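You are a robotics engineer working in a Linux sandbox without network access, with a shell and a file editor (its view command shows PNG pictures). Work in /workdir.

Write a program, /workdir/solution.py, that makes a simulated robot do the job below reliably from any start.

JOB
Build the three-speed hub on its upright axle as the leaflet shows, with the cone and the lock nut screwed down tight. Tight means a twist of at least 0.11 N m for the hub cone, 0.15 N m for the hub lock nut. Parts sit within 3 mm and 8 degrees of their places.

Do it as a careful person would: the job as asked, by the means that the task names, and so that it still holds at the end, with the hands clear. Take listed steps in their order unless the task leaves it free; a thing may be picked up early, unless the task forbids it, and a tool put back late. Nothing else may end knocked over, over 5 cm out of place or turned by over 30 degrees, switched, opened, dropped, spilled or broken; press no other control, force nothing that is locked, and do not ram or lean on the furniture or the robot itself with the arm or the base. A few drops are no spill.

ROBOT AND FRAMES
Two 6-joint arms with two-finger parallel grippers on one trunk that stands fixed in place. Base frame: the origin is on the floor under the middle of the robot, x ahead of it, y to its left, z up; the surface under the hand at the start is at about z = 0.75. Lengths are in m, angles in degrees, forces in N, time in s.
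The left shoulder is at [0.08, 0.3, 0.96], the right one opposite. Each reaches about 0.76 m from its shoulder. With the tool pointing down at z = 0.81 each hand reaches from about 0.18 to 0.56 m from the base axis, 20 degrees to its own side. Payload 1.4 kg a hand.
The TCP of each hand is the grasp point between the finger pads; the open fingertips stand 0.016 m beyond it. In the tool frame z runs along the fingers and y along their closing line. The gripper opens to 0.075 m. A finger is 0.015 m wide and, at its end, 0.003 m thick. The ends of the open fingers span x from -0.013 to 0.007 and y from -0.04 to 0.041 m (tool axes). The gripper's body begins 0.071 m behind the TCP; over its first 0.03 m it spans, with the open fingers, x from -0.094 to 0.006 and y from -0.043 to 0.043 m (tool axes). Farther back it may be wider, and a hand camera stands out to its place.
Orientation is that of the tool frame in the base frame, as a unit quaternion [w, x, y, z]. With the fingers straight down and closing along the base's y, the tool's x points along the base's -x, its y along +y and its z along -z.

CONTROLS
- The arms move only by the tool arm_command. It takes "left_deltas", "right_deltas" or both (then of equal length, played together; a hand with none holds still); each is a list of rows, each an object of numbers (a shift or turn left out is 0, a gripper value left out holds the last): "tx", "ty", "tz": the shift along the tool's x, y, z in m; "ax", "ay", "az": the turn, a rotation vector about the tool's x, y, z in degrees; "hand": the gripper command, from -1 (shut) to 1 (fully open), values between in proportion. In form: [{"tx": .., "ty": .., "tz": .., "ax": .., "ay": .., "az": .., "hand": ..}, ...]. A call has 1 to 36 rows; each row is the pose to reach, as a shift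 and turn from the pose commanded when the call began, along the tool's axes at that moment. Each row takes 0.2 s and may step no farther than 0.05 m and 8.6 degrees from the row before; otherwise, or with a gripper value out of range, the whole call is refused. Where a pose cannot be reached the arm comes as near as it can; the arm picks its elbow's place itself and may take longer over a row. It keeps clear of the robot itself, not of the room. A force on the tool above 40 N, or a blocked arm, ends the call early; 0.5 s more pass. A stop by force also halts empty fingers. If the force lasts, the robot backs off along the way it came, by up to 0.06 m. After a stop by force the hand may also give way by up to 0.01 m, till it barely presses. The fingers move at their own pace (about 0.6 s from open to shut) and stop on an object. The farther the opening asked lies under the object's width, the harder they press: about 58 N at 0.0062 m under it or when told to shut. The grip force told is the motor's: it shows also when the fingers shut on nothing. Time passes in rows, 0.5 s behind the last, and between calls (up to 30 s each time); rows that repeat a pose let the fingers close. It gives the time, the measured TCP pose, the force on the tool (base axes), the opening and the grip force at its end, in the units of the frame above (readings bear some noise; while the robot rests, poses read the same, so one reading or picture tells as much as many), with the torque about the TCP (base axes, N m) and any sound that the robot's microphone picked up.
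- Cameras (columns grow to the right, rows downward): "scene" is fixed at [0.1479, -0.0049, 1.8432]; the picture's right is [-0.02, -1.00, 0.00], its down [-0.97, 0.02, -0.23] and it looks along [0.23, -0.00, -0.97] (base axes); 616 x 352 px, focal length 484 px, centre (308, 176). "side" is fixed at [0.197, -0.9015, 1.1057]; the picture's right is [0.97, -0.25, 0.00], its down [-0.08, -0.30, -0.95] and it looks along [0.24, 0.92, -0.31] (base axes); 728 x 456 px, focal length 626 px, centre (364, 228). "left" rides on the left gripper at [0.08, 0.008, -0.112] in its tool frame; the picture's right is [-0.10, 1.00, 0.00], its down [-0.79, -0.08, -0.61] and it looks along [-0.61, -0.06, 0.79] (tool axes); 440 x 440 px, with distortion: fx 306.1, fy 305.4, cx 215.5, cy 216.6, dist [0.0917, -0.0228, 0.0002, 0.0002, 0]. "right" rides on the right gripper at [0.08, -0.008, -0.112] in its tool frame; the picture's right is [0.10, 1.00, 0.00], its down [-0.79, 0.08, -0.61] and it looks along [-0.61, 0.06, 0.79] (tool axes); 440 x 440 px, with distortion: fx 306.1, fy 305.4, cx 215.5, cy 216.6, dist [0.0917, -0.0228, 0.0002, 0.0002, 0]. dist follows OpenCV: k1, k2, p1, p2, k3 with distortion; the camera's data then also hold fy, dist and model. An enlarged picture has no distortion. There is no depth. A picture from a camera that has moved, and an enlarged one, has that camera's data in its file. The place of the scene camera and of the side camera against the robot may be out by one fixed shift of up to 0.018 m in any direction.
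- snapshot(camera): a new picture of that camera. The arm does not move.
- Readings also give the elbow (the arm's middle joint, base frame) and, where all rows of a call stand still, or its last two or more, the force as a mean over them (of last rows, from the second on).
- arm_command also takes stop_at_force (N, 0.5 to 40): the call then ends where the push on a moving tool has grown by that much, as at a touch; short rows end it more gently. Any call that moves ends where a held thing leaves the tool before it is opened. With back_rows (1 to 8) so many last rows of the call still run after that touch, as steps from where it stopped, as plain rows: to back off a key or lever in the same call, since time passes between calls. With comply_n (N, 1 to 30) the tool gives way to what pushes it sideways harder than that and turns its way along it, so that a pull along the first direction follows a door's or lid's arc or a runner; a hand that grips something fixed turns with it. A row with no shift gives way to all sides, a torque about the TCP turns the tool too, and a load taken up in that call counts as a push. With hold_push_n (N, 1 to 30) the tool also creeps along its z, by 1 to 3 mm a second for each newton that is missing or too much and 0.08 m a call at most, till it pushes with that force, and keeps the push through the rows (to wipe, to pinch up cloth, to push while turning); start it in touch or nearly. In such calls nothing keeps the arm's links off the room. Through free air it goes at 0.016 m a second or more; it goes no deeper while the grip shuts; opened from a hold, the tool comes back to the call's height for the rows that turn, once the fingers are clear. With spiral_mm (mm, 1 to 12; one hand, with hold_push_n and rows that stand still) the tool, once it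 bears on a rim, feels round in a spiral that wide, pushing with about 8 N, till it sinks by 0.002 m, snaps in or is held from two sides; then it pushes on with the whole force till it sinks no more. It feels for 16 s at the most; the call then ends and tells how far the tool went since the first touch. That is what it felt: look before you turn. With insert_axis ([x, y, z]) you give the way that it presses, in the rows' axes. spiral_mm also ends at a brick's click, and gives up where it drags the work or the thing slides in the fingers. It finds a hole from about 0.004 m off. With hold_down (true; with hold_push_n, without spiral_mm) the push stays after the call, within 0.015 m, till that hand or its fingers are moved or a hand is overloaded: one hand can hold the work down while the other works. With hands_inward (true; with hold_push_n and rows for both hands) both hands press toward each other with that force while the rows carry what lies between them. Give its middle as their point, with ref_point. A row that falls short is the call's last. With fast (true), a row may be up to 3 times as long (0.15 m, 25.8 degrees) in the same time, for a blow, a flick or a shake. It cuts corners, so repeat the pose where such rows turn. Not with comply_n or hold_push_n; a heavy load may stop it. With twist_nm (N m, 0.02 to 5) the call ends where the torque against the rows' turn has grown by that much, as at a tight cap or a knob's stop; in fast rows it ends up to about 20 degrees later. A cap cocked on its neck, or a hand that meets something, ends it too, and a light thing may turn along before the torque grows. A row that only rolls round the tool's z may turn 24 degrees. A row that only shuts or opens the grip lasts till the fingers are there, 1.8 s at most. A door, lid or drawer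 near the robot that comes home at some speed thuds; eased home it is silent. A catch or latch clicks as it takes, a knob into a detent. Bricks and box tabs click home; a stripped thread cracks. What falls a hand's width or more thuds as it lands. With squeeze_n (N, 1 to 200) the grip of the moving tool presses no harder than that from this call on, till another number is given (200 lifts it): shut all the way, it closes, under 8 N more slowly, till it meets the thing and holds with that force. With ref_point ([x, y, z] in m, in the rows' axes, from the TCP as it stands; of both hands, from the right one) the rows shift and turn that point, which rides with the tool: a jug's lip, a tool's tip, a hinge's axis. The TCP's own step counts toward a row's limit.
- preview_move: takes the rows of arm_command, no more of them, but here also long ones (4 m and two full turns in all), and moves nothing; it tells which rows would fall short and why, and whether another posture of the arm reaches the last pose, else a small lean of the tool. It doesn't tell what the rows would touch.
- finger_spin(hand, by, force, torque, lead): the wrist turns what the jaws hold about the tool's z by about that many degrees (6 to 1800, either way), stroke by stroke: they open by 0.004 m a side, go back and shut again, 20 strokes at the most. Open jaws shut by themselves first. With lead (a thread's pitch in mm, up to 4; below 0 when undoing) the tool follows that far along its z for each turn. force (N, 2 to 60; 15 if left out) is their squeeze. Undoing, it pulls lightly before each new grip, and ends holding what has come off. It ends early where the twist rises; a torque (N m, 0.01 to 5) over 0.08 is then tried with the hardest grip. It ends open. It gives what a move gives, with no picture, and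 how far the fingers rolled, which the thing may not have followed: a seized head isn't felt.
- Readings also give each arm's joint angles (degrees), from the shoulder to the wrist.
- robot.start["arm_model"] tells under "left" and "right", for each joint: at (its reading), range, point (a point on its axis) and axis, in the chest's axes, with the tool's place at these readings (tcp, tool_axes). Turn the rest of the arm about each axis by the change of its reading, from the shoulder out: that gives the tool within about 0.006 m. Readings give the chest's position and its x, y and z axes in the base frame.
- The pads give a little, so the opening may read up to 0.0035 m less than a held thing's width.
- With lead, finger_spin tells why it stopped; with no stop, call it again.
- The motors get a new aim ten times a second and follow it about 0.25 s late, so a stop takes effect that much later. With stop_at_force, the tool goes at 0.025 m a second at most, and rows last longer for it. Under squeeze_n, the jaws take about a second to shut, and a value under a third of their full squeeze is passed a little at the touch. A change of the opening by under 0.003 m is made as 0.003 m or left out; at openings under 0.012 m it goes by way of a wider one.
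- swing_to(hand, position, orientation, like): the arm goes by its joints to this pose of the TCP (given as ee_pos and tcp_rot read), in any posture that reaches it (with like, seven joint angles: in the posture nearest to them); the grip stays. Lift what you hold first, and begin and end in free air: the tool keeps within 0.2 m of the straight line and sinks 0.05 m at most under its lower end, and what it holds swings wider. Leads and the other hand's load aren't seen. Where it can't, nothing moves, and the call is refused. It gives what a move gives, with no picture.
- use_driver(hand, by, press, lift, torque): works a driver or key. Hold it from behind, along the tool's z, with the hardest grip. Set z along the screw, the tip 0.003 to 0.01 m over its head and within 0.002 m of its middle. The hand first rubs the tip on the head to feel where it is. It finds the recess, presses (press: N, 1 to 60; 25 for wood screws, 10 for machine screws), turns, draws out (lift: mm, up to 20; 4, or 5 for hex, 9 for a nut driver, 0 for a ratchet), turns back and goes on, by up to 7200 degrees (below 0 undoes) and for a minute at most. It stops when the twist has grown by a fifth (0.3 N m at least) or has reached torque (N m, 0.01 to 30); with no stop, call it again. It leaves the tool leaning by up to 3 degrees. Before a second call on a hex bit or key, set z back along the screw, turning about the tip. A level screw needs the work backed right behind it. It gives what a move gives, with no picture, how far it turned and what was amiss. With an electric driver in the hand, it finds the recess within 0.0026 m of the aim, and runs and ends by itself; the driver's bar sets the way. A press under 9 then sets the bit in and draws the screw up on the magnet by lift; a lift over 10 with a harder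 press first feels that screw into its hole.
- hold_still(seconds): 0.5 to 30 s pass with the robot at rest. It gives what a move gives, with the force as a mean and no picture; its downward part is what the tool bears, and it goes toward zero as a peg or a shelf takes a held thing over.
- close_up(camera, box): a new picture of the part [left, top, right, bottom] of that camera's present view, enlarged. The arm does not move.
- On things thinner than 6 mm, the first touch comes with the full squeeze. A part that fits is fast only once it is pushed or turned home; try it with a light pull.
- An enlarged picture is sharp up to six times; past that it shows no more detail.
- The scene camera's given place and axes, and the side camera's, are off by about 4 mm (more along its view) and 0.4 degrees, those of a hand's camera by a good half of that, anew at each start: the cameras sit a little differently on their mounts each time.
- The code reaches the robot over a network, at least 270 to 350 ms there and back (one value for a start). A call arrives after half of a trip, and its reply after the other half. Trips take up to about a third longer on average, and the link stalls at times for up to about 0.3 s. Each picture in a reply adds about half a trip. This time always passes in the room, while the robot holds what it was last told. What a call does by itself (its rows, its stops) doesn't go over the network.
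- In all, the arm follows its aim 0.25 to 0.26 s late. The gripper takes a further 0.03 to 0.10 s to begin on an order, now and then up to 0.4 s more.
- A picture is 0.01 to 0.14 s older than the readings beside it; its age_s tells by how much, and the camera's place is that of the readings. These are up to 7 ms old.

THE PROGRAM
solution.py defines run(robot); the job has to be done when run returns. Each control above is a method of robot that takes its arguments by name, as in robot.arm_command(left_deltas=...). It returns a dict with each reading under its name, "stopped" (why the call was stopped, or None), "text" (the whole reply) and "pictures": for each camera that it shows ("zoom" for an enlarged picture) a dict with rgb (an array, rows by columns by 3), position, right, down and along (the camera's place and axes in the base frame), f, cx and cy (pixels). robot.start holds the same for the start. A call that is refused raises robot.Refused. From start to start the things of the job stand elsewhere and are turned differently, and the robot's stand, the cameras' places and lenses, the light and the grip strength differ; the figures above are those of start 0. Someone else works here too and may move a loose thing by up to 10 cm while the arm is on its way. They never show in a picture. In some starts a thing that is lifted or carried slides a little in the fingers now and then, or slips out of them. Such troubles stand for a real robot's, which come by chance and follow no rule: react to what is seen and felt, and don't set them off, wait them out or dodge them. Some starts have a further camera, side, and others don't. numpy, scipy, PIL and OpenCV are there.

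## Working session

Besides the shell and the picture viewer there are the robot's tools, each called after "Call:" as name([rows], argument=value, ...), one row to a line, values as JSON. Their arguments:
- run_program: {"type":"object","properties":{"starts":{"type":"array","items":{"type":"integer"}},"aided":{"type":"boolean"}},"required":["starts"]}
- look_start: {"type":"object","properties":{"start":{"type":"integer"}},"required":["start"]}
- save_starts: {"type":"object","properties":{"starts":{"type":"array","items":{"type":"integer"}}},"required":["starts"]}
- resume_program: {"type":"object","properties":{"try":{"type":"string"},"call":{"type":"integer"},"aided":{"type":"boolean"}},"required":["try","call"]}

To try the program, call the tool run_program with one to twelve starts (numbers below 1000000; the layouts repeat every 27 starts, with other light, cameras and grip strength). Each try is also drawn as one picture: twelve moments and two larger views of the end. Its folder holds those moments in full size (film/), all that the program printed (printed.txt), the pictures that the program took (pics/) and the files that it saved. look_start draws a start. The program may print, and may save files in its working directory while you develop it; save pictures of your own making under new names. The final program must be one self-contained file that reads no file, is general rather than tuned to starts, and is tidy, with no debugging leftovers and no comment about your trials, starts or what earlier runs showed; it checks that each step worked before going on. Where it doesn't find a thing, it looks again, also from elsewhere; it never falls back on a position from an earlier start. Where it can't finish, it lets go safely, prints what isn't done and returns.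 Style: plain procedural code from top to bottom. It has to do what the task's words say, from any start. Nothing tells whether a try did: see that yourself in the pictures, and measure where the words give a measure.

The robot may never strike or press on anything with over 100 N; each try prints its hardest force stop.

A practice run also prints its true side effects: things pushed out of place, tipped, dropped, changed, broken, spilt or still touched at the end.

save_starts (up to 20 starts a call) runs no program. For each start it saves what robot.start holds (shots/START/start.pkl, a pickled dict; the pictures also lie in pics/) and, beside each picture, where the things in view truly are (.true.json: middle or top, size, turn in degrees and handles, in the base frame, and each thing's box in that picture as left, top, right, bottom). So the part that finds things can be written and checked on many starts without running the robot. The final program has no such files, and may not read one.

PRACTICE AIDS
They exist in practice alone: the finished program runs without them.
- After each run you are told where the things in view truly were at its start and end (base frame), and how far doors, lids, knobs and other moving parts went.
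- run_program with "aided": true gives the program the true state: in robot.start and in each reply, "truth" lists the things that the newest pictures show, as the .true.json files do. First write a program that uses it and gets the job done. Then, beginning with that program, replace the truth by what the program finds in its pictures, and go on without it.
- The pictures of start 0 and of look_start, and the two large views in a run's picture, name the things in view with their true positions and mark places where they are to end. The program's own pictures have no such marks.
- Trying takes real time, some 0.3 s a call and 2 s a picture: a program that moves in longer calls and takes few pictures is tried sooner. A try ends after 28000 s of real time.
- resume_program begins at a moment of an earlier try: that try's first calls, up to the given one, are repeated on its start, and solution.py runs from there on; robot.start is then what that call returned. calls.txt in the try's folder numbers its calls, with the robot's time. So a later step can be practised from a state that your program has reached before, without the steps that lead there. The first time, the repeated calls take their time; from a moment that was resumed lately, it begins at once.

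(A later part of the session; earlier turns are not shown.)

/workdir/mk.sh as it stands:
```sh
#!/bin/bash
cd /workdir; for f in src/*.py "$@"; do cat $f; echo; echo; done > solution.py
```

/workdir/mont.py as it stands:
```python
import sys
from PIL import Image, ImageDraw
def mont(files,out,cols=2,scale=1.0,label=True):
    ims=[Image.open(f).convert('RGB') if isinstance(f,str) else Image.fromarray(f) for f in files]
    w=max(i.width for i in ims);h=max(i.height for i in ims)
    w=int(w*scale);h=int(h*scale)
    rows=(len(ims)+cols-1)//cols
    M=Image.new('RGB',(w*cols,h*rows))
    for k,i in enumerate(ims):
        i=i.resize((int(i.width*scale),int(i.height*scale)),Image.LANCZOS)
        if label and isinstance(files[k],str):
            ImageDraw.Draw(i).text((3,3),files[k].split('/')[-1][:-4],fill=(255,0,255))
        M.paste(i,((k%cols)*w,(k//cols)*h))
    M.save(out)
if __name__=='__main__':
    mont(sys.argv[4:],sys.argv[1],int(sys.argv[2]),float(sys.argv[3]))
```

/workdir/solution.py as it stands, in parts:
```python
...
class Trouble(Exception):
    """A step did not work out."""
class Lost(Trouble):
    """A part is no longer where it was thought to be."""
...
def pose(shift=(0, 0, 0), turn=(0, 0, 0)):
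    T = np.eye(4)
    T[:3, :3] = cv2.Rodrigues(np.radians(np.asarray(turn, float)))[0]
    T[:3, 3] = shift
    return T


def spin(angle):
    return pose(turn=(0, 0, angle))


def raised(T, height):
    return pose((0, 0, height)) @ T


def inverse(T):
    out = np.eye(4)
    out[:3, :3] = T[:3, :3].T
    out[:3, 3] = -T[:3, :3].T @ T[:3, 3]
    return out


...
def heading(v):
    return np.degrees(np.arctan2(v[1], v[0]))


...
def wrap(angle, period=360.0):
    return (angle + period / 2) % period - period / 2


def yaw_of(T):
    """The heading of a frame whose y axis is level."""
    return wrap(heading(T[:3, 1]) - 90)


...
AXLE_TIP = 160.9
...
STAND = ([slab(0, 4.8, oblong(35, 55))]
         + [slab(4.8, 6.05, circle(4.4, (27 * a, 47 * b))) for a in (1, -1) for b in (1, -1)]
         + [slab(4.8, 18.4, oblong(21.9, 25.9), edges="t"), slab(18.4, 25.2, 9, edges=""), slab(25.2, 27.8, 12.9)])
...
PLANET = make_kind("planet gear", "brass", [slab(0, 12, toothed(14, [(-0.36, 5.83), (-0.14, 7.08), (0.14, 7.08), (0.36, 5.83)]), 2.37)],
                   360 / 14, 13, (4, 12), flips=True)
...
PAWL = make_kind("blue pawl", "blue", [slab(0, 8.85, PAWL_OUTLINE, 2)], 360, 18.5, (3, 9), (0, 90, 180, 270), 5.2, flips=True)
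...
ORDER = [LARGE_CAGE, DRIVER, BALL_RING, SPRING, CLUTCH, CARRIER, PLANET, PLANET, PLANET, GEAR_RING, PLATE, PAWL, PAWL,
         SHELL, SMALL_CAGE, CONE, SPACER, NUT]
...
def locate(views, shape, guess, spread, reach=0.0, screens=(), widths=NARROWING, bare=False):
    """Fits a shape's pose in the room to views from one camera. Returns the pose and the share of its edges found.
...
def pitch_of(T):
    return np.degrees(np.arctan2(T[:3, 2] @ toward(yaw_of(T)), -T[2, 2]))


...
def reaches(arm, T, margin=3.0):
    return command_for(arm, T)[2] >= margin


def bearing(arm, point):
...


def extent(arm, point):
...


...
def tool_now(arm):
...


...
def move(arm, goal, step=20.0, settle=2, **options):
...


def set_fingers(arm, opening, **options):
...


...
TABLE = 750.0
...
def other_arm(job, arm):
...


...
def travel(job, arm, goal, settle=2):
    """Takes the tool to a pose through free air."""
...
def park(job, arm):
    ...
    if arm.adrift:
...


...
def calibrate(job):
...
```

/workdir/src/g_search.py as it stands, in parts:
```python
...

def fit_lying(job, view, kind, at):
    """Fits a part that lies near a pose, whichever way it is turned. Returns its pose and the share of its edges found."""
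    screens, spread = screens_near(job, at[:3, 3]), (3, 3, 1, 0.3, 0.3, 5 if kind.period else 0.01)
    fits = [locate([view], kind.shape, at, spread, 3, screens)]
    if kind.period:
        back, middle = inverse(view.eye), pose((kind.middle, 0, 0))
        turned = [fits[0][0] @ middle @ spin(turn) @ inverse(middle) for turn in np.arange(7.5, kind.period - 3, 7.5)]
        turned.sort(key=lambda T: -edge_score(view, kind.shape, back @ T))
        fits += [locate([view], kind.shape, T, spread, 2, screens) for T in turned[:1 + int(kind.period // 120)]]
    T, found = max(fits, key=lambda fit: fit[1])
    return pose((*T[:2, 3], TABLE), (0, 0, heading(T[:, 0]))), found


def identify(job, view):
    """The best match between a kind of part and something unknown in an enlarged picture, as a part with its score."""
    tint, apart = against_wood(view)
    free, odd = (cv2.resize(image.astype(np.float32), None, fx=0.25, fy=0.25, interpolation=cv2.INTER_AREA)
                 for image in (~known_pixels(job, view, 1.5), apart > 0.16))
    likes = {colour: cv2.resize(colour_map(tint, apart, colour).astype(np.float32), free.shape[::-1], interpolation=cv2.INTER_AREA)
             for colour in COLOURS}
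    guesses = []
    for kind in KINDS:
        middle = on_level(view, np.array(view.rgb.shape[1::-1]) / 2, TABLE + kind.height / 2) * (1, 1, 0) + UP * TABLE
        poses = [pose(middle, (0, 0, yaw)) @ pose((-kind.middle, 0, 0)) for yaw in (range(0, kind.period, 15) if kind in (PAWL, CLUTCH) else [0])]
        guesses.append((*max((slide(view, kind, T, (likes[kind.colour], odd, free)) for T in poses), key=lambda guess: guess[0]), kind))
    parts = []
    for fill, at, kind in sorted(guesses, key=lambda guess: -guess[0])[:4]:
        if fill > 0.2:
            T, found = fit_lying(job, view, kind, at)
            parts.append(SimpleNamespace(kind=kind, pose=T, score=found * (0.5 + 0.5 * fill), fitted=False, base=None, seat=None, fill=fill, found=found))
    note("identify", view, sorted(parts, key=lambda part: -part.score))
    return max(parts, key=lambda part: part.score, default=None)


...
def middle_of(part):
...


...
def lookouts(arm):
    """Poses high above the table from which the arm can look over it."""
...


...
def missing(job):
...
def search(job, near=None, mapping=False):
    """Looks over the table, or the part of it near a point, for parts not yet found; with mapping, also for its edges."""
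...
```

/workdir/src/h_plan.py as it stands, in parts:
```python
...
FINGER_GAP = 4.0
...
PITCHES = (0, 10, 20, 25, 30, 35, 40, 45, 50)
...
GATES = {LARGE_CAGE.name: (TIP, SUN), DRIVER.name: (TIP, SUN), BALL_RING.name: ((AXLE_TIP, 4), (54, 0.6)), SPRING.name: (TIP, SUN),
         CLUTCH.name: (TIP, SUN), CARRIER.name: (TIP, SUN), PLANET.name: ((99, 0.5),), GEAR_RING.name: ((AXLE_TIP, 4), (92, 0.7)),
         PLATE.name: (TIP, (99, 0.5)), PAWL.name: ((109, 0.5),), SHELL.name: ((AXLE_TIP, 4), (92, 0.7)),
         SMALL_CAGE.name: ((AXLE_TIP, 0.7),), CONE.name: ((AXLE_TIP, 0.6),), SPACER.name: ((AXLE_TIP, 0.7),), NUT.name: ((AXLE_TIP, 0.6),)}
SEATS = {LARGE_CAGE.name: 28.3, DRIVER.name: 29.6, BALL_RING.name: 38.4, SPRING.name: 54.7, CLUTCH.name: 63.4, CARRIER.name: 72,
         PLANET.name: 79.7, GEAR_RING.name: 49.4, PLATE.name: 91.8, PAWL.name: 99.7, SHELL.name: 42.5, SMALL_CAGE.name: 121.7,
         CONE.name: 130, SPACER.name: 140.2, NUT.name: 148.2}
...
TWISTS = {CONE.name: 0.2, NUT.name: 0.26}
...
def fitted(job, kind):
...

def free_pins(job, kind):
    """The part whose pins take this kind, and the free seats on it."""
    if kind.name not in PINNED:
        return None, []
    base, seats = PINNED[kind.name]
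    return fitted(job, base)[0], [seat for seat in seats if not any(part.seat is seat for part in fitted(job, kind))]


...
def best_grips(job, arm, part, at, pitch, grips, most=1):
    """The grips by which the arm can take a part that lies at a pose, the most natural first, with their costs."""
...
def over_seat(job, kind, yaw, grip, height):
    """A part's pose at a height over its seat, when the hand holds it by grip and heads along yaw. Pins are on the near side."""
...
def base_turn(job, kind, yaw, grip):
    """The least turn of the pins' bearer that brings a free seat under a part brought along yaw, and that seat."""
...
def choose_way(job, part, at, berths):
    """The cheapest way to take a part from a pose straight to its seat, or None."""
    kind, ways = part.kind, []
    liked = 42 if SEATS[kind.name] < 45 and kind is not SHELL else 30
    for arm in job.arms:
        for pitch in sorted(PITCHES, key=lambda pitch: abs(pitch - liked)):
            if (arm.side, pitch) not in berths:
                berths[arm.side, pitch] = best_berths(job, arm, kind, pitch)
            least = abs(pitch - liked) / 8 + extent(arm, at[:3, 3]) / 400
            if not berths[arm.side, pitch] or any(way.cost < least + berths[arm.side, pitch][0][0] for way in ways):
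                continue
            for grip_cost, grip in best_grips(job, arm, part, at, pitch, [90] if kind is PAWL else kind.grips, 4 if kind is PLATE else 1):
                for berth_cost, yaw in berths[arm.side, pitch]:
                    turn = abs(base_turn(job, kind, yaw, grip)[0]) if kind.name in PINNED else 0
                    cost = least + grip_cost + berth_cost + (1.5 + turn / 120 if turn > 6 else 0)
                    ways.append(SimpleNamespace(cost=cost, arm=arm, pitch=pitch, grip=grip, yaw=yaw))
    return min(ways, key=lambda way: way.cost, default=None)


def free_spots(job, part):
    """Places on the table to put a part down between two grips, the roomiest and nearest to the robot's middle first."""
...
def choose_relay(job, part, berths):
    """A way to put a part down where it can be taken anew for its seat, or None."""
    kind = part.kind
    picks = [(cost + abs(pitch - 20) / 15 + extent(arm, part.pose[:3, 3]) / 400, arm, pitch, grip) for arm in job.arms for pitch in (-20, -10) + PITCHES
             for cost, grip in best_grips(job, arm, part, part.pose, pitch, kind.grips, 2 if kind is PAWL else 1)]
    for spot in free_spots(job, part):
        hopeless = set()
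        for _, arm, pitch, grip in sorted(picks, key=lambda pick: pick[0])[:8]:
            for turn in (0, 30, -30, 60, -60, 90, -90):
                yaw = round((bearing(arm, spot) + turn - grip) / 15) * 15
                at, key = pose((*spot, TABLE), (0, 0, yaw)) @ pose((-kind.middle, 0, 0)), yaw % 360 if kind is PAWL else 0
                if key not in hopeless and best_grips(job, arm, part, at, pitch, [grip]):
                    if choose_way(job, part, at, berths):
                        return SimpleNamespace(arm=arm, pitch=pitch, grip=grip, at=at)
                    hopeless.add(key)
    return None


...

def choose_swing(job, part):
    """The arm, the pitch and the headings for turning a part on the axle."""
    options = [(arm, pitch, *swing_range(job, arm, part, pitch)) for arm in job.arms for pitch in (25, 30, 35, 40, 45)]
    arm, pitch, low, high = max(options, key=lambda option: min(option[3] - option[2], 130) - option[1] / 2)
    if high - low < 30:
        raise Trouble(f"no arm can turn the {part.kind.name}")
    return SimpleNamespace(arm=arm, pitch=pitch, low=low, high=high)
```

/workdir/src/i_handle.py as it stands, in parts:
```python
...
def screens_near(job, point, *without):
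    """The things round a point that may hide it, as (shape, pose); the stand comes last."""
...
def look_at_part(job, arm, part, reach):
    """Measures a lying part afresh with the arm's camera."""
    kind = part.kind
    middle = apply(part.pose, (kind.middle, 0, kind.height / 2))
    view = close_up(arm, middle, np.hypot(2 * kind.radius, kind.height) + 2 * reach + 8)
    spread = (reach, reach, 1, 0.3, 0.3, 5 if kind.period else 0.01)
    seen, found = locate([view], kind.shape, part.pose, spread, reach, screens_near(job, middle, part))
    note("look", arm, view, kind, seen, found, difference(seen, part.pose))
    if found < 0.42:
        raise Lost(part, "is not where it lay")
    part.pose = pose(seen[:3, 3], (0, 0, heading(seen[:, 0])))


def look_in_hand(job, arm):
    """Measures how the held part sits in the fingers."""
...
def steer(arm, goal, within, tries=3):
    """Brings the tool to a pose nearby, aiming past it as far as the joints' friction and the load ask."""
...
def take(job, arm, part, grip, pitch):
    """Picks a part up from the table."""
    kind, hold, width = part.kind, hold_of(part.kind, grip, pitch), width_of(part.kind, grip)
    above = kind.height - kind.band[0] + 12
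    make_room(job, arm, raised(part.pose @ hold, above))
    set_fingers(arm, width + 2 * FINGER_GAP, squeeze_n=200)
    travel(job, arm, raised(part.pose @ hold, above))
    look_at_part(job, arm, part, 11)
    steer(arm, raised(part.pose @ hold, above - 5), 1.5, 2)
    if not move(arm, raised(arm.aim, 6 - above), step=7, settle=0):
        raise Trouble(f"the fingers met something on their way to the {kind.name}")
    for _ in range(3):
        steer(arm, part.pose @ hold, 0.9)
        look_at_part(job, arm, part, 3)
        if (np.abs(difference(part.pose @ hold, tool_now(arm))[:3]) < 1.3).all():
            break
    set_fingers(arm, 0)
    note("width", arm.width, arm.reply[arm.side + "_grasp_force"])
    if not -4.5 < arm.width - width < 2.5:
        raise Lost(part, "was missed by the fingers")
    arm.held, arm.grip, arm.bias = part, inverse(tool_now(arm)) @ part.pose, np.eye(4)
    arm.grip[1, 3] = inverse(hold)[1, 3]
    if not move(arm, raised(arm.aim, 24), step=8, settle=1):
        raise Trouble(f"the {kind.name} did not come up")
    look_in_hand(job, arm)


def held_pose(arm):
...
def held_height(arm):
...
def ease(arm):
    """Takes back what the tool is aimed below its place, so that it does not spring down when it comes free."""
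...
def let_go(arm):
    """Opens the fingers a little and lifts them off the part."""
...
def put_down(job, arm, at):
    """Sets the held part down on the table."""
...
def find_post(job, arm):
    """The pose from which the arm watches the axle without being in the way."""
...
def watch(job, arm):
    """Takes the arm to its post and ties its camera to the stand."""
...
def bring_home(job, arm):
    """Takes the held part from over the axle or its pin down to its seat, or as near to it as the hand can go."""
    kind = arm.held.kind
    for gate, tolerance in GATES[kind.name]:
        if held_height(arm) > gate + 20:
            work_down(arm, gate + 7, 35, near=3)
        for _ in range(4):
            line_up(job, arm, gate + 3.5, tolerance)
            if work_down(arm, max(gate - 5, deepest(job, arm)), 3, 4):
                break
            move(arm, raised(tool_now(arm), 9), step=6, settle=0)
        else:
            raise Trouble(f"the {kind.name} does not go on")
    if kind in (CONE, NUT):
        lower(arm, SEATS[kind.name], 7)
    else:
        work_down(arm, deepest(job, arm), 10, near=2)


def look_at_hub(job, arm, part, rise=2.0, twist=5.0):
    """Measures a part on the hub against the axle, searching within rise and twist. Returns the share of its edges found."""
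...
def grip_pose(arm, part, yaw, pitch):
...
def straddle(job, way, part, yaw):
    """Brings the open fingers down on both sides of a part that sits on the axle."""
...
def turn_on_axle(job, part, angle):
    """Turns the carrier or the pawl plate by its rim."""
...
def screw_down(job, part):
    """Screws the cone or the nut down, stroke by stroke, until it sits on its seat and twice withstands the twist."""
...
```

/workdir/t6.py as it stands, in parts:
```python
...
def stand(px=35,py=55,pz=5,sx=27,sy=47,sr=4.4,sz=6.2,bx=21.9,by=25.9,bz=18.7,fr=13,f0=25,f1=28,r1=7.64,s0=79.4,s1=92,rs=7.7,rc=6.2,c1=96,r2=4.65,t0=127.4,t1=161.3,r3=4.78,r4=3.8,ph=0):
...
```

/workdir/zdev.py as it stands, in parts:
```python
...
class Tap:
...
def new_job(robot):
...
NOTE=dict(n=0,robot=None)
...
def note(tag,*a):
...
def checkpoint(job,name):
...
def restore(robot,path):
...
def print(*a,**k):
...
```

```bash
cd /workdir; cat > src/k_main.py <<'E'
# ---------------------------------------------------------------- the steps of the job

def over_hub(job, T):
    return np.linalg.norm(T[:2, 3] - job.stand[:2, 3]) < 45


def above_seat(part):
    return part.pose[2, 3] - TABLE - SEATS[part.kind.name]


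def seat_held_part(job, arm):
    """Lowers the held part onto the hub and lets it go there."""
    part = arm.held
    bring_home(job, arm)
    let_go(arm)
    part.fitted = True
    if part.kind.name not in TWISTS:
        part.pose = raised(part.pose, -above_seat(part))


def fit_part(job, part, way):
    """Takes a part from the table to its seat."""
    kind, arm, watcher = part.kind, way.arm, other_arm(job, way.arm)
    note("WAY", kind.name, arm.side, way.pitch, way.grip, way.yaw, way.cost)
    job.tried.append((arm.side, way.pitch))
    base, seat, yaw = free_pins(job, kind)[0], None, way.yaw
    if base is not None:
        watch(job, watcher)
        look_at_hub(job, watcher, base, 0, 10)
        turn = base_turn(job, kind, yaw, way.grip)[0]
        if abs(turn) > 6:
            turn_on_axle(job, base, turn)
        turn, seat = base_turn(job, kind, yaw, way.grip)
        yaw -= turn
    part.base, part.seat = base, seat
    take(job, arm, part, way.grip, way.pitch)
    watch(job, watcher)
    travel(job, arm, over_seat(job, kind, yaw, way.grip, GATES[kind.name][0][0] + 12) @ inverse(arm.grip))
    look_in_hand(job, arm)
    seat_held_part(job, arm)


def fetch(job, kind):
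    """Brings a part of this kind to the hub or, if no hand can do that in one go, to a better place on the table."""
    if not lying(job, kind):
        search(job)
    parts, berths = lying(job, kind), {}
    if not parts:
        raise Trouble(f"no {kind.name} is to be seen")
    ways = [(way, part) for part in parts if (way := choose_way(job, part, part.pose, berths))]
    if ways:
        way, part = min(ways, key=lambda option: option[0].cost)
        return fit_part(job, part, way)
    for part in parts:
        relay = choose_relay(job, part, berths)
        if relay is not None:
            note("RELAY", kind.name, relay.arm.side, relay.pitch, relay.grip, relay.at[:2, 3])
            job.tried.append((relay.arm.side, relay.pitch))
            take(job, relay.arm, part, relay.grip, relay.pitch)
            return put_down(job, relay.arm, relay.at)
    raise Trouble(f"no hand can take the {kind.name}")


def find_on_hub(job, part):
    """Measures with both cameras how high a part sits on its axle or pin. Tells whether it is there at all."""
    arms = sorted(job.arms, key=at_post)
    for arm in arms:
        watch(job, arm)
    if max(look_at_hub(job, arm, part, rise, twist) for arm, rise, twist in zip(arms[::-1], (9, 3), (25, 5))) > 0.5:
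        return True
    half = (GATES[part.kind.name][0][0] + 2 - SEATS[part.kind.name]) / 2
    for arm in arms:
        part.pose = raised(part.pose, half - above_seat(part))
        if look_at_hub(job, arm, part, half + 1.5, 0 if part.kind.period < 60 else 15) > 0.5:
            return True
    return False


def reseat(job, part):
    """Takes hold of a part that hangs above its seat and brings it down."""
    way, kind = choose_swing(job, part, 0), part.kind
    yaws = heading(part.pose[:, 0]) + np.array([90] if kind is PAWL else kind.grips)
    yaw = yaws[np.abs(wrap(yaws - (heading(job.stand[:3, 3] - part.pose[:3, 3]) if kind is PLANET else (way.low + way.high) / 2))).argmin()]
    arm = way.arm
    straddle(job, way, part, wrap(yaw))
    steer(arm, grip_pose(arm, part, yaw, way.pitch), 1.0)
    set_fingers(arm, 0, squeeze_n=200)
    if not -4.5 < arm.width - kind.width < 2.5:
        raise Trouble(f"the fingers missed the {kind.name}")
    arm.held, arm.grip, part.fitted = part, inverse(arm.bias @ tool_now(arm)) @ part.pose, False
    watch(job, other_arm(job, arm))
    seat_held_part(job, arm)


def secure(job, part):
    """Checks a part that has been put on the hub, and works it home if need be. Tells whether it is done."""
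    if not find_on_hub(job, part):
        raise Lost(part, "is not on the hub")
    threaded = part.kind.name in TWISTS
    if threaded and above_seat(part) < 8:
        screw_down(job, part)
        if find_on_hub(job, part) and above_seat(part) < 1.2:
            return True
        raise Trouble(f"the {part.kind.name} is tight short of its seat")
    if above_seat(part) < 1.6:
        return True
    note("HUNG", part.kind.name, above_seat(part))
    reseat(job, part)
    return False


def set_aside(job, arm):
    """Lifts the held part clear and sets it down on a free spot of the table."""
    part, hold = arm.held, inverse(arm.grip)
    rise = AXLE_TIP + 10 if over_hub(job, held_pose(arm)) else 20
    if held_height(arm) < rise:
        move(arm, raised(arm.aim, rise - held_height(arm) + 6), step=8)
    for spot in free_spots(job, part):
        at = pose((*spot, TABLE), (0, 0, bearing(arm, spot) - yaw_of(hold))) @ pose((-part.kind.middle, 0, 0))
        if best_grips(job, arm, part, at, pitch_of(hold), [round(yaw_of(hold)) % 360]):
            return put_down(job, arm, at)
    raise Trouble(f"there is no room to put the {part.kind.name} down")


def free_hands(job):
    """Empties both hands without dropping anything, and parks them."""
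    for arm in sorted(job.arms, key=lambda arm: arm.aim[2, 3]):
        if arm.held:
            set_aside(job, arm)
        elif arm.opening == 0 and arm.width > 3:
            ease(arm)
            set_fingers(arm, arm.width + 2 * FINGER_GAP)
        if arm.aim[2, 3] < TABLE + AXLE_TIP + 20 and reaches(arm, raised(arm.aim, 25), 1):
            move(arm, raised(arm.aim, 25), step=8, settle=0)
        park(job, arm)


def look_again(job, part):
    """Looks for a part that got lost: on the hub if it was lost over it, then on the table round there."""
    place = middle_of(part)
    if over_hub(job, part.pose):
        part.pose, part.fitted = raised(job.stand if part.base is None else part.base.pose @ part.seat, 0), True
        part.pose = raised(part.pose, -above_seat(part))
        job.parts.append(part)
        if find_on_hub(job, part):
            return
        job.parts.pop()
    search(job, place)
    search(job)


def build(job, kind):
    """Does one step of the leaflet, setting right what goes wrong on the way. Tells whether it got done."""
    before, job.tried = len(fitted(job, kind)), []
    lost, upset = None, False
    for _ in range(14):
        try:
            if upset:
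                free_hands(job)
                upset = False
            if lost is not None:
                part, lost = lost, None
                look_again(job, part)
            if len(fitted(job, kind)) == before:
                fetch(job, kind)
            elif secure(job, part := next(part for part in fitted(job, kind) if not part.done)):
                part.done = True
                return True
        except Trouble as trouble:
            print(f"Trouble: {trouble}.")
            upset = True
            if isinstance(trouble, Lost):
                lost = trouble.part
                job.parts = [part for part in job.parts if part is not lost]
    return False
E
python3 - <<'E'
def sub(path,a,b,cnt=1):
    s=open(path).read(); assert a in s,(path,a); open(path,'w').write(s.replace(a,b)) 
sub('src/k_main.py','raised(job.stand if part.base is None else part.base.pose @ part.seat, 0), True','job.stand if part.base is None else part.base.pose @ part.seat, True')
sub('src/g_search.py','fitted=False, base=None, seat=None,','fitted=False, done=False, base=None, seat=None,')
sub('src/g_search.py','''def fit_lying(job, view, kind, at):
    """Fits a part that lies near a pose, whichever way it is turned. Returns its pose and the share of its edges found."""
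    screens, spread = screens_near(job, at[:3, 3]), (3, 3, 1, 0.3, 0.3, 5 if kind.period else 0.01)
    fits = [locate([view], kind.shape, at, spread, 3, screens)]''','''def fit_lying(view, kind, at, reach, screens):
    """Fits a part that lies near a pose, whichever way it is turned. Returns its pose and the share of its edges found."""
    spread = (reach, reach, 1, 0.3, 0.3, 5 if kind.period else 0.01)
    fits = [locate([view], kind.shape, at, spread, reach, screens)]''')
sub('src/g_search.py','''    T, found = max(fits, key=lambda fit: fit[1])
    return pose((*T[:2, 3], TABLE), (0, 0, heading(T[:, 0]))), found''','''    T, found = max(fits, key=lambda fit: fit[1])
    return pose(T[:3, 3], (0, 0, heading(T[:, 0]))), found''')
sub('src/g_search.py','T, found = fit_lying(job, view, kind, at)\n','T, found = fit_lying(view, kind, at, 3, screens_near(job, at[:3, 3]))\n            T[2, 3] = TABLE\n')
p='src/i_handle.py'
sub(p,'''    spread = (reach, reach, 1, 0.3, 0.3, 5 if kind.period else 0.01)
    seen, found = locate([view], kind.shape, part.pose, spread, reach, screens_near(job, middle, part))
''','''    spread, screens = (reach, reach, 1, 0.3, 0.3, 5 if kind.period else 0.01), screens_near(job, middle, part)
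    seen, found = locate([view], kind.shape, part.pose, spread, reach, screens)
    if reach > 5 and kind.period >= 60:
        turned, better = fit_lying(view, kind, seen, 2, screens)
        if better > max(found + 0.03, 0.5):
            seen, found = turned, better
''')
sub(p,'''    look_at_part(job, arm, part, 11)
''','''    planned = heading(part.pose[:, 0])
    look_at_part(job, arm, part, 15)
    turn = heading(part.pose[:, 0]) - planned
    if kind.period >= 60 and abs(wrap(turn, kind.period)) > 15:
        raise Trouble(f"the {kind.name} lies otherwise than thought")
    if kind.period:
        part.pose = part.pose @ spin(wrap(turn, kind.period) - turn)
''')
sub(p,'''    for gate, tolerance in GATES[kind.name]:
        if held_height(arm) > gate + 20:''','''    for gate, tolerance in GATES[kind.name]:
        if held_height(arm) < gate - 3:
            continue
        if held_height(arm) > gate + 20:''')
p='src/h_plan.py'
sub(p,'''def free_pins(''','''def lying(job, kind):
    return [part for part in job.parts if part.kind is kind and not part.fitted]


def free_pins(''')
sub(p,"least = abs(pitch - liked) / 8 + extent(arm, at[:3, 3]) / 400","least = abs(pitch - liked) / 8 + extent(arm, at[:3, 3]) / 400 + 0.7 * job.tried.count((arm.side, pitch))")
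sub(p,"extent(arm, part.pose[:3, 3]) / 400, arm, pitch, grip) for arm in job.arms for pitch in (-20, -10) + PITCHES\n             for cost","extent(arm, part.pose[:3, 3]) / 400 + job.tried.count((arm.side, pitch)), arm, pitch, grip)\n             for arm in job.arms for pitch in (-20, -10) + PITCHES\n             for cost")
sub(p,"def choose_swing(job, part):","def choose_swing(job, part, least=30):")
sub(p,"if high - low < 30:","if high - low < least:")
E
cat > x8.py <<'E'
RESUME=None
def run(robot):
    cv2.setNumThreads(1)
    robot=Tap(robot); NOTE['robot']=robot; t0=time.time(); first=0
    try:
        if RESUME: job=restore(robot,'/workdir/runs/%s/cp_%d.pkl'%RESUME); first=RESUME[1]
        else:
            job=new_job(robot); calibrate(job); print('STAND',job.stand[:2,3],robot.t)
            for a in job.arms: a.lookouts=lookouts(a)
            search(job,mapping=True)
            for a in job.arms: a.post=find_post(job,a)
            print('MISSING',[k.name for k in missing(job)],len(job.parts))
            checkpoint(job,'0')
        for n,k in list(enumerate(ORDER))[first:]:
            if not build(job,k): print('FAILED',n,k.name); break
            checkpoint(job,str(n+1))
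        free_hands(job)
    except Exception: print(traceback.format_exc()[-1200:])
    print('calls',robot.n,'wall',round(time.time()-t0),'in calls',round(robot.wall),'cpu',round(time.process_time()))
E
./mk.sh zdev.py x8.py; python3 -m pyflakes solution.py 2>/dev/null | head; python3 - <<'E'
import ast,builtins,symtable
src=open('/workdir/solution.py').read(); top=symtable.symtable(src,'s','exec'); G={s.get_name() for s in top.get_symbols() if s.is_assigned() or s.is_imported() or s.is_namespace()}|set(dir(builtins))
def walk(t):
    for s in t.get_symbols():
        if s.is_global() and s.is_referenced() and s.get_name() not in G: print('undefined',s.get_name(),'in',t.get_name())
    for c in t.get_children(): walk(c)
walk(top)
E
```

```text
(no output)
```

```bash
cd /workdir; cat > chk.py <<'E'
import builtins,symtable
src=open('/workdir/solution.py').read(); top=symtable.symtable(src,'s','exec'); G={s.get_name() for s in top.get_symbols() if s.is_assigned() or s.is_imported() or s.is_namespace()}|set(dir(builtins))
def walk(t):
    for s in t.get_symbols():
        if s.is_global() and s.is_referenced() and s.get_name() not in G: print('undefined',s.get_name(),'in',t.get_name())
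    for c in t.get_children(): walk(c)
walk(top)
E
echo 'python3 chk.py' >> mk.sh; cat > sm.sh <<'E'
#!/bin/bash
# summary of a run
for d in /workdir/runs/$1_start*; do echo "== ${d##*/} $(grep -c CHECKPOINT $d/log.txt)cp $(grep STAND $d/log.txt|cut -c7-22) wig $(grep -c wiggle $d/log.txt) $(tail -1 $d/log.txt)"
awk '/CHECKPOINT/{cp=$2} /^[0-9]+ /{n=$1} /MISSING \[\] 18/{next} /torque grew/{next} /Trouble|RELAY|HUNG|FAILED|MISSING|Error|\[call|ASIDE/{print "  cp" cp " c" n " " $0}' $d/log.txt | cut -c1-${2:-130} | awk '{k=$0; sub(/^ *cp[0-9]* c[0-9]* /,"",k); if(k==p){r++} else {if(r)print "     x" r; r=0; print}; p=k} END{if(r)print "     x" r}' | head -${3:-14}; done
E
chmod +x sm.sh; ./mk.sh zdev.py x8.py
```

```text
(no output)
```

Call:
run_program(starts=[1,2,6])

```text
start 1: the program ran to its end; ended at 2092 s after 1208 calls; force stops 0; side effects: none; picture: runs/025_start1/film.png
truly, at the start (base frame, m): large hub ball cage middle [0.229, 0.26, 0.753], turned -20.0 degrees; sprocket driver middle [0.463, 0.133, 0.762], turned 166.0 degrees; brass ball ring middle [0.33, 0.386, 0.756], turned 57.0 degrees; red clutch spring middle [0.591, 0.263, 0.754], turned 163.0 degrees; sliding clutch middle [0.502, -0.035, 0.754], turned -65.0 degrees; planet carrier middle [0.396, 0.297, 0.764], turned 58.0 degrees; toothed gear ring middle [0.294, 0.108, 0.771], turned -141.0 degrees; pawl plate middle [0.519, -0.356, 0.759], turned 11.0 degrees; hub shell middle [0.334, -0.277, 0.792], turned 92.0 degrees; small hub ball cage middle [0.451, -0.165, 0.753], turned -147.0 degrees; green axle spacer middle [0.327, -0.382, 0.754], turned -96.0 degrees; planet gear middle [0.301, -0.204, 0.756], turned 33.0 degrees; planet gear middle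 [0.41, -0.072, 0.756], turned 57.0 degrees; planet gear middle [0.507, 0.334, 0.756], turned 39.0 degrees; blue pawl middle [0.403, 0.023, 0.755], turned 11.0 degrees; blue pawl middle [0.515, -0.265, 0.755], turned 7.0 degrees
truly, at the end (base frame, m): sprocket driver middle [0.445, -0.005, 0.793], turned 173.0 degrees; brass ball ring middle [0.447, -0.006, 0.806], turned -2.0 degrees; red clutch spring middle [0.591, 0.263, 0.754], turned 163.0 degrees; sliding clutch middle [0.502, -0.035, 0.754], turned -65.0 degrees; planet carrier middle [0.396, 0.297, 0.764], turned 58.0 degrees; toothed gear ring middle [0.294, 0.108, 0.771], turned -141.0 degrees; pawl plate middle [0.519, -0.356, 0.759], turned 11.0 degrees; hub shell middle [0.334, -0.277, 0.792], turned 92.0 degrees; small hub ball cage middle [0.451, -0.165, 0.753], turned -147.0 degrees; green axle spacer middle [0.327, -0.382, 0.754], turned -96.0 degrees; planet gear middle [0.301, -0.204, 0.756], turned 33.0 degrees; planet gear middle [0.41, -0.072, 0.756], turned 57.0 degrees; blue pawl middle [0.403, 0.023, 0.755], turned 11.0 degrees; blue pawl middle [0.515, -0.265, 0.755], turned 7.0 degrees; hub cone middle [0.372, -0.21, 0.755], turned 89.0 degrees; hub lock nut middle [0.528, -0.096, 0.754], turned -87.0 degrees

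start 2: the program ran to its end; ended at 2325 s after 1557 calls; force stops 4, the hardest at 40 N; side effects: gearhub pawl plate is still touched; picture: runs/025_start2/film.png
truly, at the start (base frame, m): large hub ball cage middle [0.449, 0.323, 0.753], turned 81.0 degrees; sprocket driver middle [0.466, 0.151, 0.762], turned 60.0 degrees; brass ball ring middle [0.311, 0.34, 0.756], turned -134.0 degrees; red clutch spring middle [0.26, 0.01, 0.754], turned -167.0 degrees; sliding clutch middle [0.495, 0.445, 0.754], turned 40.0 degrees; planet carrier middle [0.201, 0.113, 0.764], turned -23.0 degrees; toothed gear ring middle [0.379, 0.134, 0.771], turned 19.0 degrees; pawl plate middle [0.538, -0.295, 0.759], turned 126.0 degrees; hub shell middle [0.229, -0.261, 0.792], turned 158.0 degrees; small hub ball cage middle [0.276, -0.132, 0.753], turned 40.0 degrees; green axle spacer middle [0.327, 0.045, 0.754], turned 78.0 degrees; planet gear middle [0.346, 0.21, 0.756], turned -87.0 degrees; planet gear middle [0.378, 0.357, 0.756], turned -24.0 degrees; planet gear middle [0.446, 0.368, 0.756], turned -172.0 degrees; blue pawl middle [0.318, -0.267, 0.755], turned 140.0 degrees; blue pawl middle [0.323, -0.1, 0.755], turned -112.0 degrees
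truly, at the end (base frame, m): large hub ball cage middle [0.395, 0.045, 0.782], turned -129.0 degrees; sprocket driver middle [0.395, 0.045, 0.793], turned -38.0 degrees; brass ball ring middle [0.394, 0.045, 0.795], turned 112.0 degrees; red clutch spring middle [0.395, 0.045, 0.81], turned 33.0 degrees; sliding clutch middle [0.395, 0.045, 0.819], turned 140.0 degrees; planet carrier middle [0.395, 0.045, 0.836], turned 44.0 degrees; toothed gear ring middle [0.395, 0.045, 0.822], turned 15.0 degrees; pawl plate middle [0.413, -0.145, 0.818], turned 162.0 degrees; hub shell middle [0.229, -0.261, 0.792], turned 158.0 degrees; small hub ball cage middle [0.276, -0.132, 0.753], turned 40.0 degrees; green axle spacer middle [0.327, 0.045, 0.754], turned 78.0 degrees; planet gear middle [0.391, 0.031, 0.837], turned -125.0 degrees; planet gear middle [0.385, 0.055, 0.837], turned -124.0 degrees; planet gear middle [0.409, 0.048, 0.837], turned -140.0 degrees; blue pawl middle [0.318, -0.267, 0.755], turned 140.0 degrees; blue pawl middle [0.323, -0.1, 0.755], turned -112.0 degrees

start 6: the program ran to its end; ended at 574 s after 442 calls; force stops 0; side effects: gearhub planet is still touched; picture: runs/025_start6/film.png
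truly, at the start (base frame, m): large hub ball cage middle [0.432, 0.305, 0.753], turned -77.0 degrees; sprocket driver middle [0.313, 0.014, 0.762], turned 10.0 degrees; brass ball ring middle [0.366, 0.253, 0.756], turned 87.0 degrees; red clutch spring middle [0.284, 0.392, 0.754], turned 100.0 degrees; sliding clutch middle [0.286, 0.185, 0.754], turned 147.0 degrees; planet carrier middle [0.32, 0.108, 0.764], turned 111.0 degrees; toothed gear ring middle [0.411, -0.172, 0.771], turned -1.0 degrees; pawl plate middle [0.402, -0.332, 0.759], turned 14.0 degrees; hub shell middle [0.519, -0.002, 0.792], turned -135.0 degrees; small hub ball cage middle [0.348, -0.259, 0.753], turned 180.0 degrees; green axle spacer middle [0.567, -0.221, 0.754], turned -161.0 degrees; planet gear middle [0.403, -0.067, 0.756], turned -25.0 degrees; planet gear middle [0.553, 0.388, 0.756], turned -40.0 degrees; planet gear middle [0.443, 0.14, 0.756], turned 110.0 degrees; blue pawl middle [0.408, -0.117, 0.755], turned -121.0 degrees; blue pawl middle [0.486, -0.425, 0.755], turned 84.0 degrees
truly, at the end (base frame, m): large hub ball cage middle [0.445, -0.005, 0.782], turned -96.0 degrees; sprocket driver middle [0.445, -0.005, 0.793], turned 39.0 degrees; brass ball ring middle [0.445, -0.005, 0.795], turned 78.0 degrees; red clutch spring middle [0.445, -0.005, 0.81], turned 19.0 degrees; sliding clutch middle [0.445, -0.005, 0.819], turned 72.0 degrees; planet carrier middle [0.445, -0.005, 0.836], turned 132.0 degrees; toothed gear ring middle [0.411, -0.172, 0.771], turned -1.0 degrees; pawl plate middle [0.402, -0.332, 0.759], turned 14.0 degrees; hub shell middle [0.519, -0.002, 0.792], turned -135.0 degrees; small hub ball cage middle [0.348, -0.259, 0.753],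 turned 180.0 degrees; green axle spacer middle [0.567, -0.221, 0.754], turned -161.0 degrees; planet gear middle [0.403, -0.067, 0.756], turned -25.0 degrees; planet gear middle [0.553, 0.388, 0.756], turned -40.0 degrees; planet gear middle [0.436, 0.133, 0.846], turned 112.0 degrees; blue pawl middle [0.408, -0.117, 0.755], turned -121.0 degrees; blue pawl middle [0.486, -0.425, 0.755], turned 84.0 degrees
```

```bash
cd /workdir; ./sm.sh 025
```

```text
== 025_start1 3cp [437.57  -7.67]  wig 8 calls 1208 wall 1518 in calls 1273 cpu 201
  cp0 c116 116 181 RELAY large ball cage left -10 350 [320. -27.67]
  cp2 c356 Trouble: the brass ball ring is not on the hub.
  cp2 c507 Trouble: no brass ball ring is to be seen.
     x11
  cp2 c1207 FAILED 2 brass ball ring
== 025_start2 11cp [392.69  52.08]  wig 81 calls 1557 wall 3738 in calls 3532 cpu 169
  cp c99 MISSING [] 19
  cp5 c406 Trouble: the right arm has no clear way.
  cp5 c520 Trouble: the planet carrier does not go on.
  cp6 c606 Trouble: the planet gear is not where it lay.
  cp6 c640    [call 643 arm_command] stopped=stopped in row 4 (left hand): the force on the tool passed its limit at 40 N (the rea
  cp6 c640 Trouble: the left hand met something.
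  cp7 c835 Trouble: the planet gear does not go on.
  cp7 c869    [call 871 arm_command] stopped=stopped in row 11 (right hand): the force on the tool passed its limit at 40 N (the r
  cp7 c869 Trouble: the right hand met something.
  cp8 c982    [call 984 arm_command] stopped=stopped in row 5 (left hand): the force on the tool passed its limit at 40 N (the rea
  cp8 c982 Trouble: the left hand met something.
  cp8 c990 Trouble: the planet gear is not where it lay.
  cp10 c1135 Trouble: the fingers missed the planet carrier.
     x3
== 025_start6 7cp [449.28 -12.75]  wig 1 calls 442 wall 540 in calls 434 cpu 71
  cp6 c427    [call 428 arm_command] stopped=None ['right hand out of reach, approached as far as the arm can: row 4 (row 4: the a
  cp6 c427 Trouble: the right arm was stopped on its way: None.
  cp6 c427    [call 429 arm_command] stopped=None ['left hand out of reach, approached as far as the arm can: row 1 (row 1: the ar
  cp6 c427 Trouble: the left arm was stopped on its way: None.
  cp6 c427    [call 430 arm_command] stopped=None ['left hand out of reach, approached as far as the arm can: row 1 (row 1: the ar
  cp6 c427 Trouble: the left arm was stopped on its way: None.
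  cp6 c427    [call 431 arm_command] stopped=None ['left hand out of reach, approached as far as the arm can: row 1 (row 1: the ar
  cp6 c427 Trouble: the left arm was stopped on its way: None.
  cp6 c427    [call 432 arm_command] stopped=None ['left hand out of reach, approached as far as the arm can: row 1 (row 1: the ar
  cp6 c427 Trouble: the left arm was stopped on its way: None.
  cp6 c427    [call 433 arm_command] stopped=None ['left hand out of reach, approached as far as the arm can: row 1 (row 1: the ar
  cp6 c427 Trouble: the left arm was stopped on its way: None.
  cp6 c427    [call 434 arm_command] stopped=None ['left hand out of reach, approached as far as the arm can: row 1 (row 1: the ar
  cp6 c427 Trouble: the left arm was stopped on its way: None.
```

```bash
cd /workdir; awk '$1>=300 && $1<=362 && /^[0-9]/' runs/025_start1/log.txt | grep -v steer | cut -c1-260 | tail -32; grep -m2 "\[call 42[89]" runs/025_start6/log.txt | cut -c1-600; grep -B8 -m1 "call 428" runs/025_start6/log.txt | cut -c1-200
```

```text
300 438 measure [-0.1 0. 0. -0.1 0. 0. -0. -0.3 -0.4 0.2 0.1 0.2] [0.56 0.51 0.64 0.]
300 438 line up [0.08 1.49 -2.95 -0.29 -0.19 -0.]
304 442 measure [-0.2 0. 0.1 -0.1 -0.1 0. -0.3 -0.8 -0.2 0.4 0.1 0.2] [0.55 0.61 0.63 0.]
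304 442 line up [1.29 0.29 1.94 -0.19 -0.13 -0.]
309 446 measure [-0.1 0.1 -0. 0.1 0.1 0. -0.1 -0.8 -0.3 0.3 0. 0.1] [0.55 0.61 0.65 0.]
309 446 line up [0.2 0.11 0.31 -0.33 -0.39 -0.]
314 453 lower 53.35 [0.8 0.5 57.4 0.8] [2. -1. 56.7 0.9] [2. -2.1 56.5 3.3] [3.1 -2.9 56.7 2.9] [4.6 -4.1 56.7 3.1]
315 456 wiggle 3.0 54.93 [-1.2, 0.4, 3.3]
320 462 lower 53.35 [1.1 0.7 54.6 3.3] [1.3 0.3 54.6 5.1] [1.3 0.2 54.5 5.2] [1.4 -0. 54.5 5.5] [1.8 0.3 54.4 6.3]
321 465 wiggle 4.5 54.59 [-3.7, 2.2, 6.9]
322 468 wiggle 6.0 53.9 [-4.8, 2.7, 5.9]
323 471 wiggle 7.5 53.61 [-3.8, 1.6, 6.8]
326 473 measure [-0.5 0.2 0. 1.3 3. -0. 0.2 0.7 -0.1 0.3 -0.1 0.2] [0.54 0.63 0.65 0.]
326 473 line up [-0.26 -1.66 3.11 -1.16 -1.86 -0.02]
331 478 measure [0.1 0. -0. 0. -0.1 -0. 0.6 1.2 -0. 0.2 0. 0.2] [0.54 0.61 0.67 0.]
331 478 line up [-0.05 -1.98 -0.47 -0.25 -0.08 0.]
336 482 measure [-0.2 0.1 0.1 0.1 -0. -0. 0.6 -0. 0.2 0.2 0.2 0.1] [0.55 0.65 0.66 0.]
336 482 line up [-0.32 0.63 -0.53 0.05 0.36 -0.]
344 493 lower 49 [0. -0.2 55.5 -0.2] [-0.3 0.4 53.6 0.8] [-0.5 0.4 53.4 3.4] [-0.1 0.9 52.9 5.5] [-0.2 0.5 52.4 7.9] [1.4 0.1 49.8 6.3] [1.5 0.2 49.8 6.5] [1.6 0.2 49.4 7.5]
346 495 lower 47.44 [0.1 0.1 49.3 8.9] [0.4 0.2 49.2 9.8]
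352 504 anchor left stand 0.77 [0.62 0.58 -0.8 0.04 0.09 0.05]
353 504 hub brass ball ring [0.19 -0.12 46.22 1.3 -58.22] [0.53 -0.27 0.27] [0.26 0.76]
354 504 hub brass ball ring [-0.19 -0.27 41.62 2.48 -58.24] [-0.02 -0.03 -0.1] [0.2 0.75]
355 504 hub brass ball ring [0.05 0.19 49.02 1.56 -58.21] [0.01 -0.02 -0.15] [0.35 0.72]
356 504 hub brass ball ring [0.16 -0.25 46.07 1.2 -58.21] [0.62 -0.3 0.07] [0.38 0.75]
361 518 anchor right stand 0.77 [-0.74 0.57 0.2 -0.1 0.01 0.04]
   [call 428 arm_command] stopped=None ['right hand out of reach, approached as far as the arm can: row 4 (row 4: the arm would meet the other arm; short by 0.017 m and 0.0 degrees)']
   [call 429 arm_command] stopped=None ['left hand out of reach, approached as far as the arm can: row 1 (row 1: the arm would meet the other arm; short by 0.023 m and 5.0 degrees)']
410 525 hub planet carrier [-0.51 0.34 71.94 0.27 11.49] [0.38 -0.38 -0.41] [0.77 0.83]
414 539 look right planet gear 0.71 [0.8 -1.16 -1.92 0.23 -0.21 0.1]
416 542 steer [-0.3 -1.9 -9.8] [-0.1 -0.8 -2.4] [1.1 -0.2 2.3 -0.1 0.2 -0.]
420 547 steer [0.8 -0.8 1.5] [-0.1 0.9 1.3] [0.4 0.5 1.3] [-0.3 0.2 0.3 -0.1 0.1 0.1]
421 547 look right planet gear 0.82 [1.22 -1.48 0.33 0.1 -0.09 -0.27]
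422 549 width 11.3 55.1
424 550 hand right planet gear 0.86 [-0.47 -0.55 -0.31 0.06 -0.15 1.83]
427 555 anchor left stand 0.65 [-0.64 -0.06 -0.46 0.07 -0.05 -0.1]
   [call 428 arm_command] stopped=None ['right hand out of reach, approached as far as the arm can: row 4 (row 4: the arm would meet the other arm; short by 0.017 m and 0.0 degrees)']
```

```bash
cd /workdir; grep -E "WAY brass|WAY planet" runs/025_start{1,6}/log.txt; awk '$1>=262 && $1<=300 && /^[0-9]/' runs/025_start1/log.txt | cut -c1-200 | tail -22; cd runs/025_start1; python3 ../../mont.py ../../tmp/m.png 2 0.85 n0309_measure.jpg n0326_measure.jpg n0336_measure.jpg n0353_hub.jpg
```

```text
runs/025_start1/log.txt:272 394 WAY brass ball ring left 40 40 -19.17 2.09
runs/025_start6/log.txt:208 277 WAY brass ball ring left 45 350 -18.78 1.7
runs/025_start6/log.txt:358 464 WAY planet carrier left 30 330 -18.78 1.43
runs/025_start6/log.txt:409 525 WAY planet gear right 30 30 36.41 2.55
263 382 wiggle 6.0 44.22 [-7.9, 5.2, 7.0]
264 385 wiggle 7.5 44.31 [-6.7, 3.5, 7.5]
270 394 anchor left stand 0.78 [1. 0.85 -1.2 0.01 0.11 0.11]
271 394 hub sprocket driver [0.61 0.2 29.73 0.1 7.37] [0.24 -0.45 0.54] [0.64 0.8]
272 394 hub sprocket driver [0.3 -0.2 30.11 0.11 7.28] [-0.26 0.14 -0.03] [0.62 0.83]
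272 394 WAY brass ball ring left 40 40 -19.17 2.09
275 404 look left brass ball ring 0.64 [-0.64 -1.47 1.83 0.25 -0.08 0.]
276 406 steer [-1.9 -0.4 -3.8] [0.5 -0.8 0.3] [0.5 -0.8 0.3 0.1 0.2 0.1]
278 408 steer [0.3 -1.1 -0.3] [0.4 0. -0.3] [0.4 0. -0.3 0.1 0.1 0.1]
279 408 look left brass ball ring 0.57 [0.44 -0.36 0.25 0.31 -0.16 -0.]
280 410 width 48.4 53.8
282 412 hand left brass ball ring 0.59 [-0.3 -0.04 0.01 0.31 -0.17 -0.]
284 421 hand left brass ball ring 0.57 [0.36 -0.25 -0.23 -0. 0.1 0.]
286 421 measure [-0.1 0.1 0.1 0.2 -0. 0. 0.5 0.9 -0.7 1.2 0.5 -0.5] [0.56 0.69 0.66 0.68]
286 421 line up [2.77 -4.43 -5.37 -0.49 -0.78 -0.]
289 426 steer [2.5 -4.3 -5.5] [0.6 -0.1 1.7] [0.6 -0.1 1.4] [-0. 0.5 0.5 -0.5 -0.3 -0.]
291 426 measure [-0. 0. 0. -0. -0. 0. 0.2 -0.4 0.5 1.2 0.4 -0.4] [0.56 0.71 0.62 0.77]
291 426 line up [0.18 0.6 0.19 -0.37 -0.2 0.]
295 432 lower 155.9 [-0.1 -0.2 162.4 2.1] [1.1 -0.7 161.5 0.6] [0.7 -0.6 158.9 0.3] [0.2 -0.2 155.2 1.2]
298 438 lower 61 [0.8 -0.4 120.1 0.4] [0.6 -0.4 85.5 -0.1] [-0. -0.2 60.6 0.1]
300 438 measure [-0.1 0. 0. -0.1 0. 0. -0. -0.3 -0.4 0.2 0.1 0.2] [0.56 0.51 0.64 0.]
300 438 line up [0.08 1.49 -2.95 -0.29 -0.19 -0.]
```

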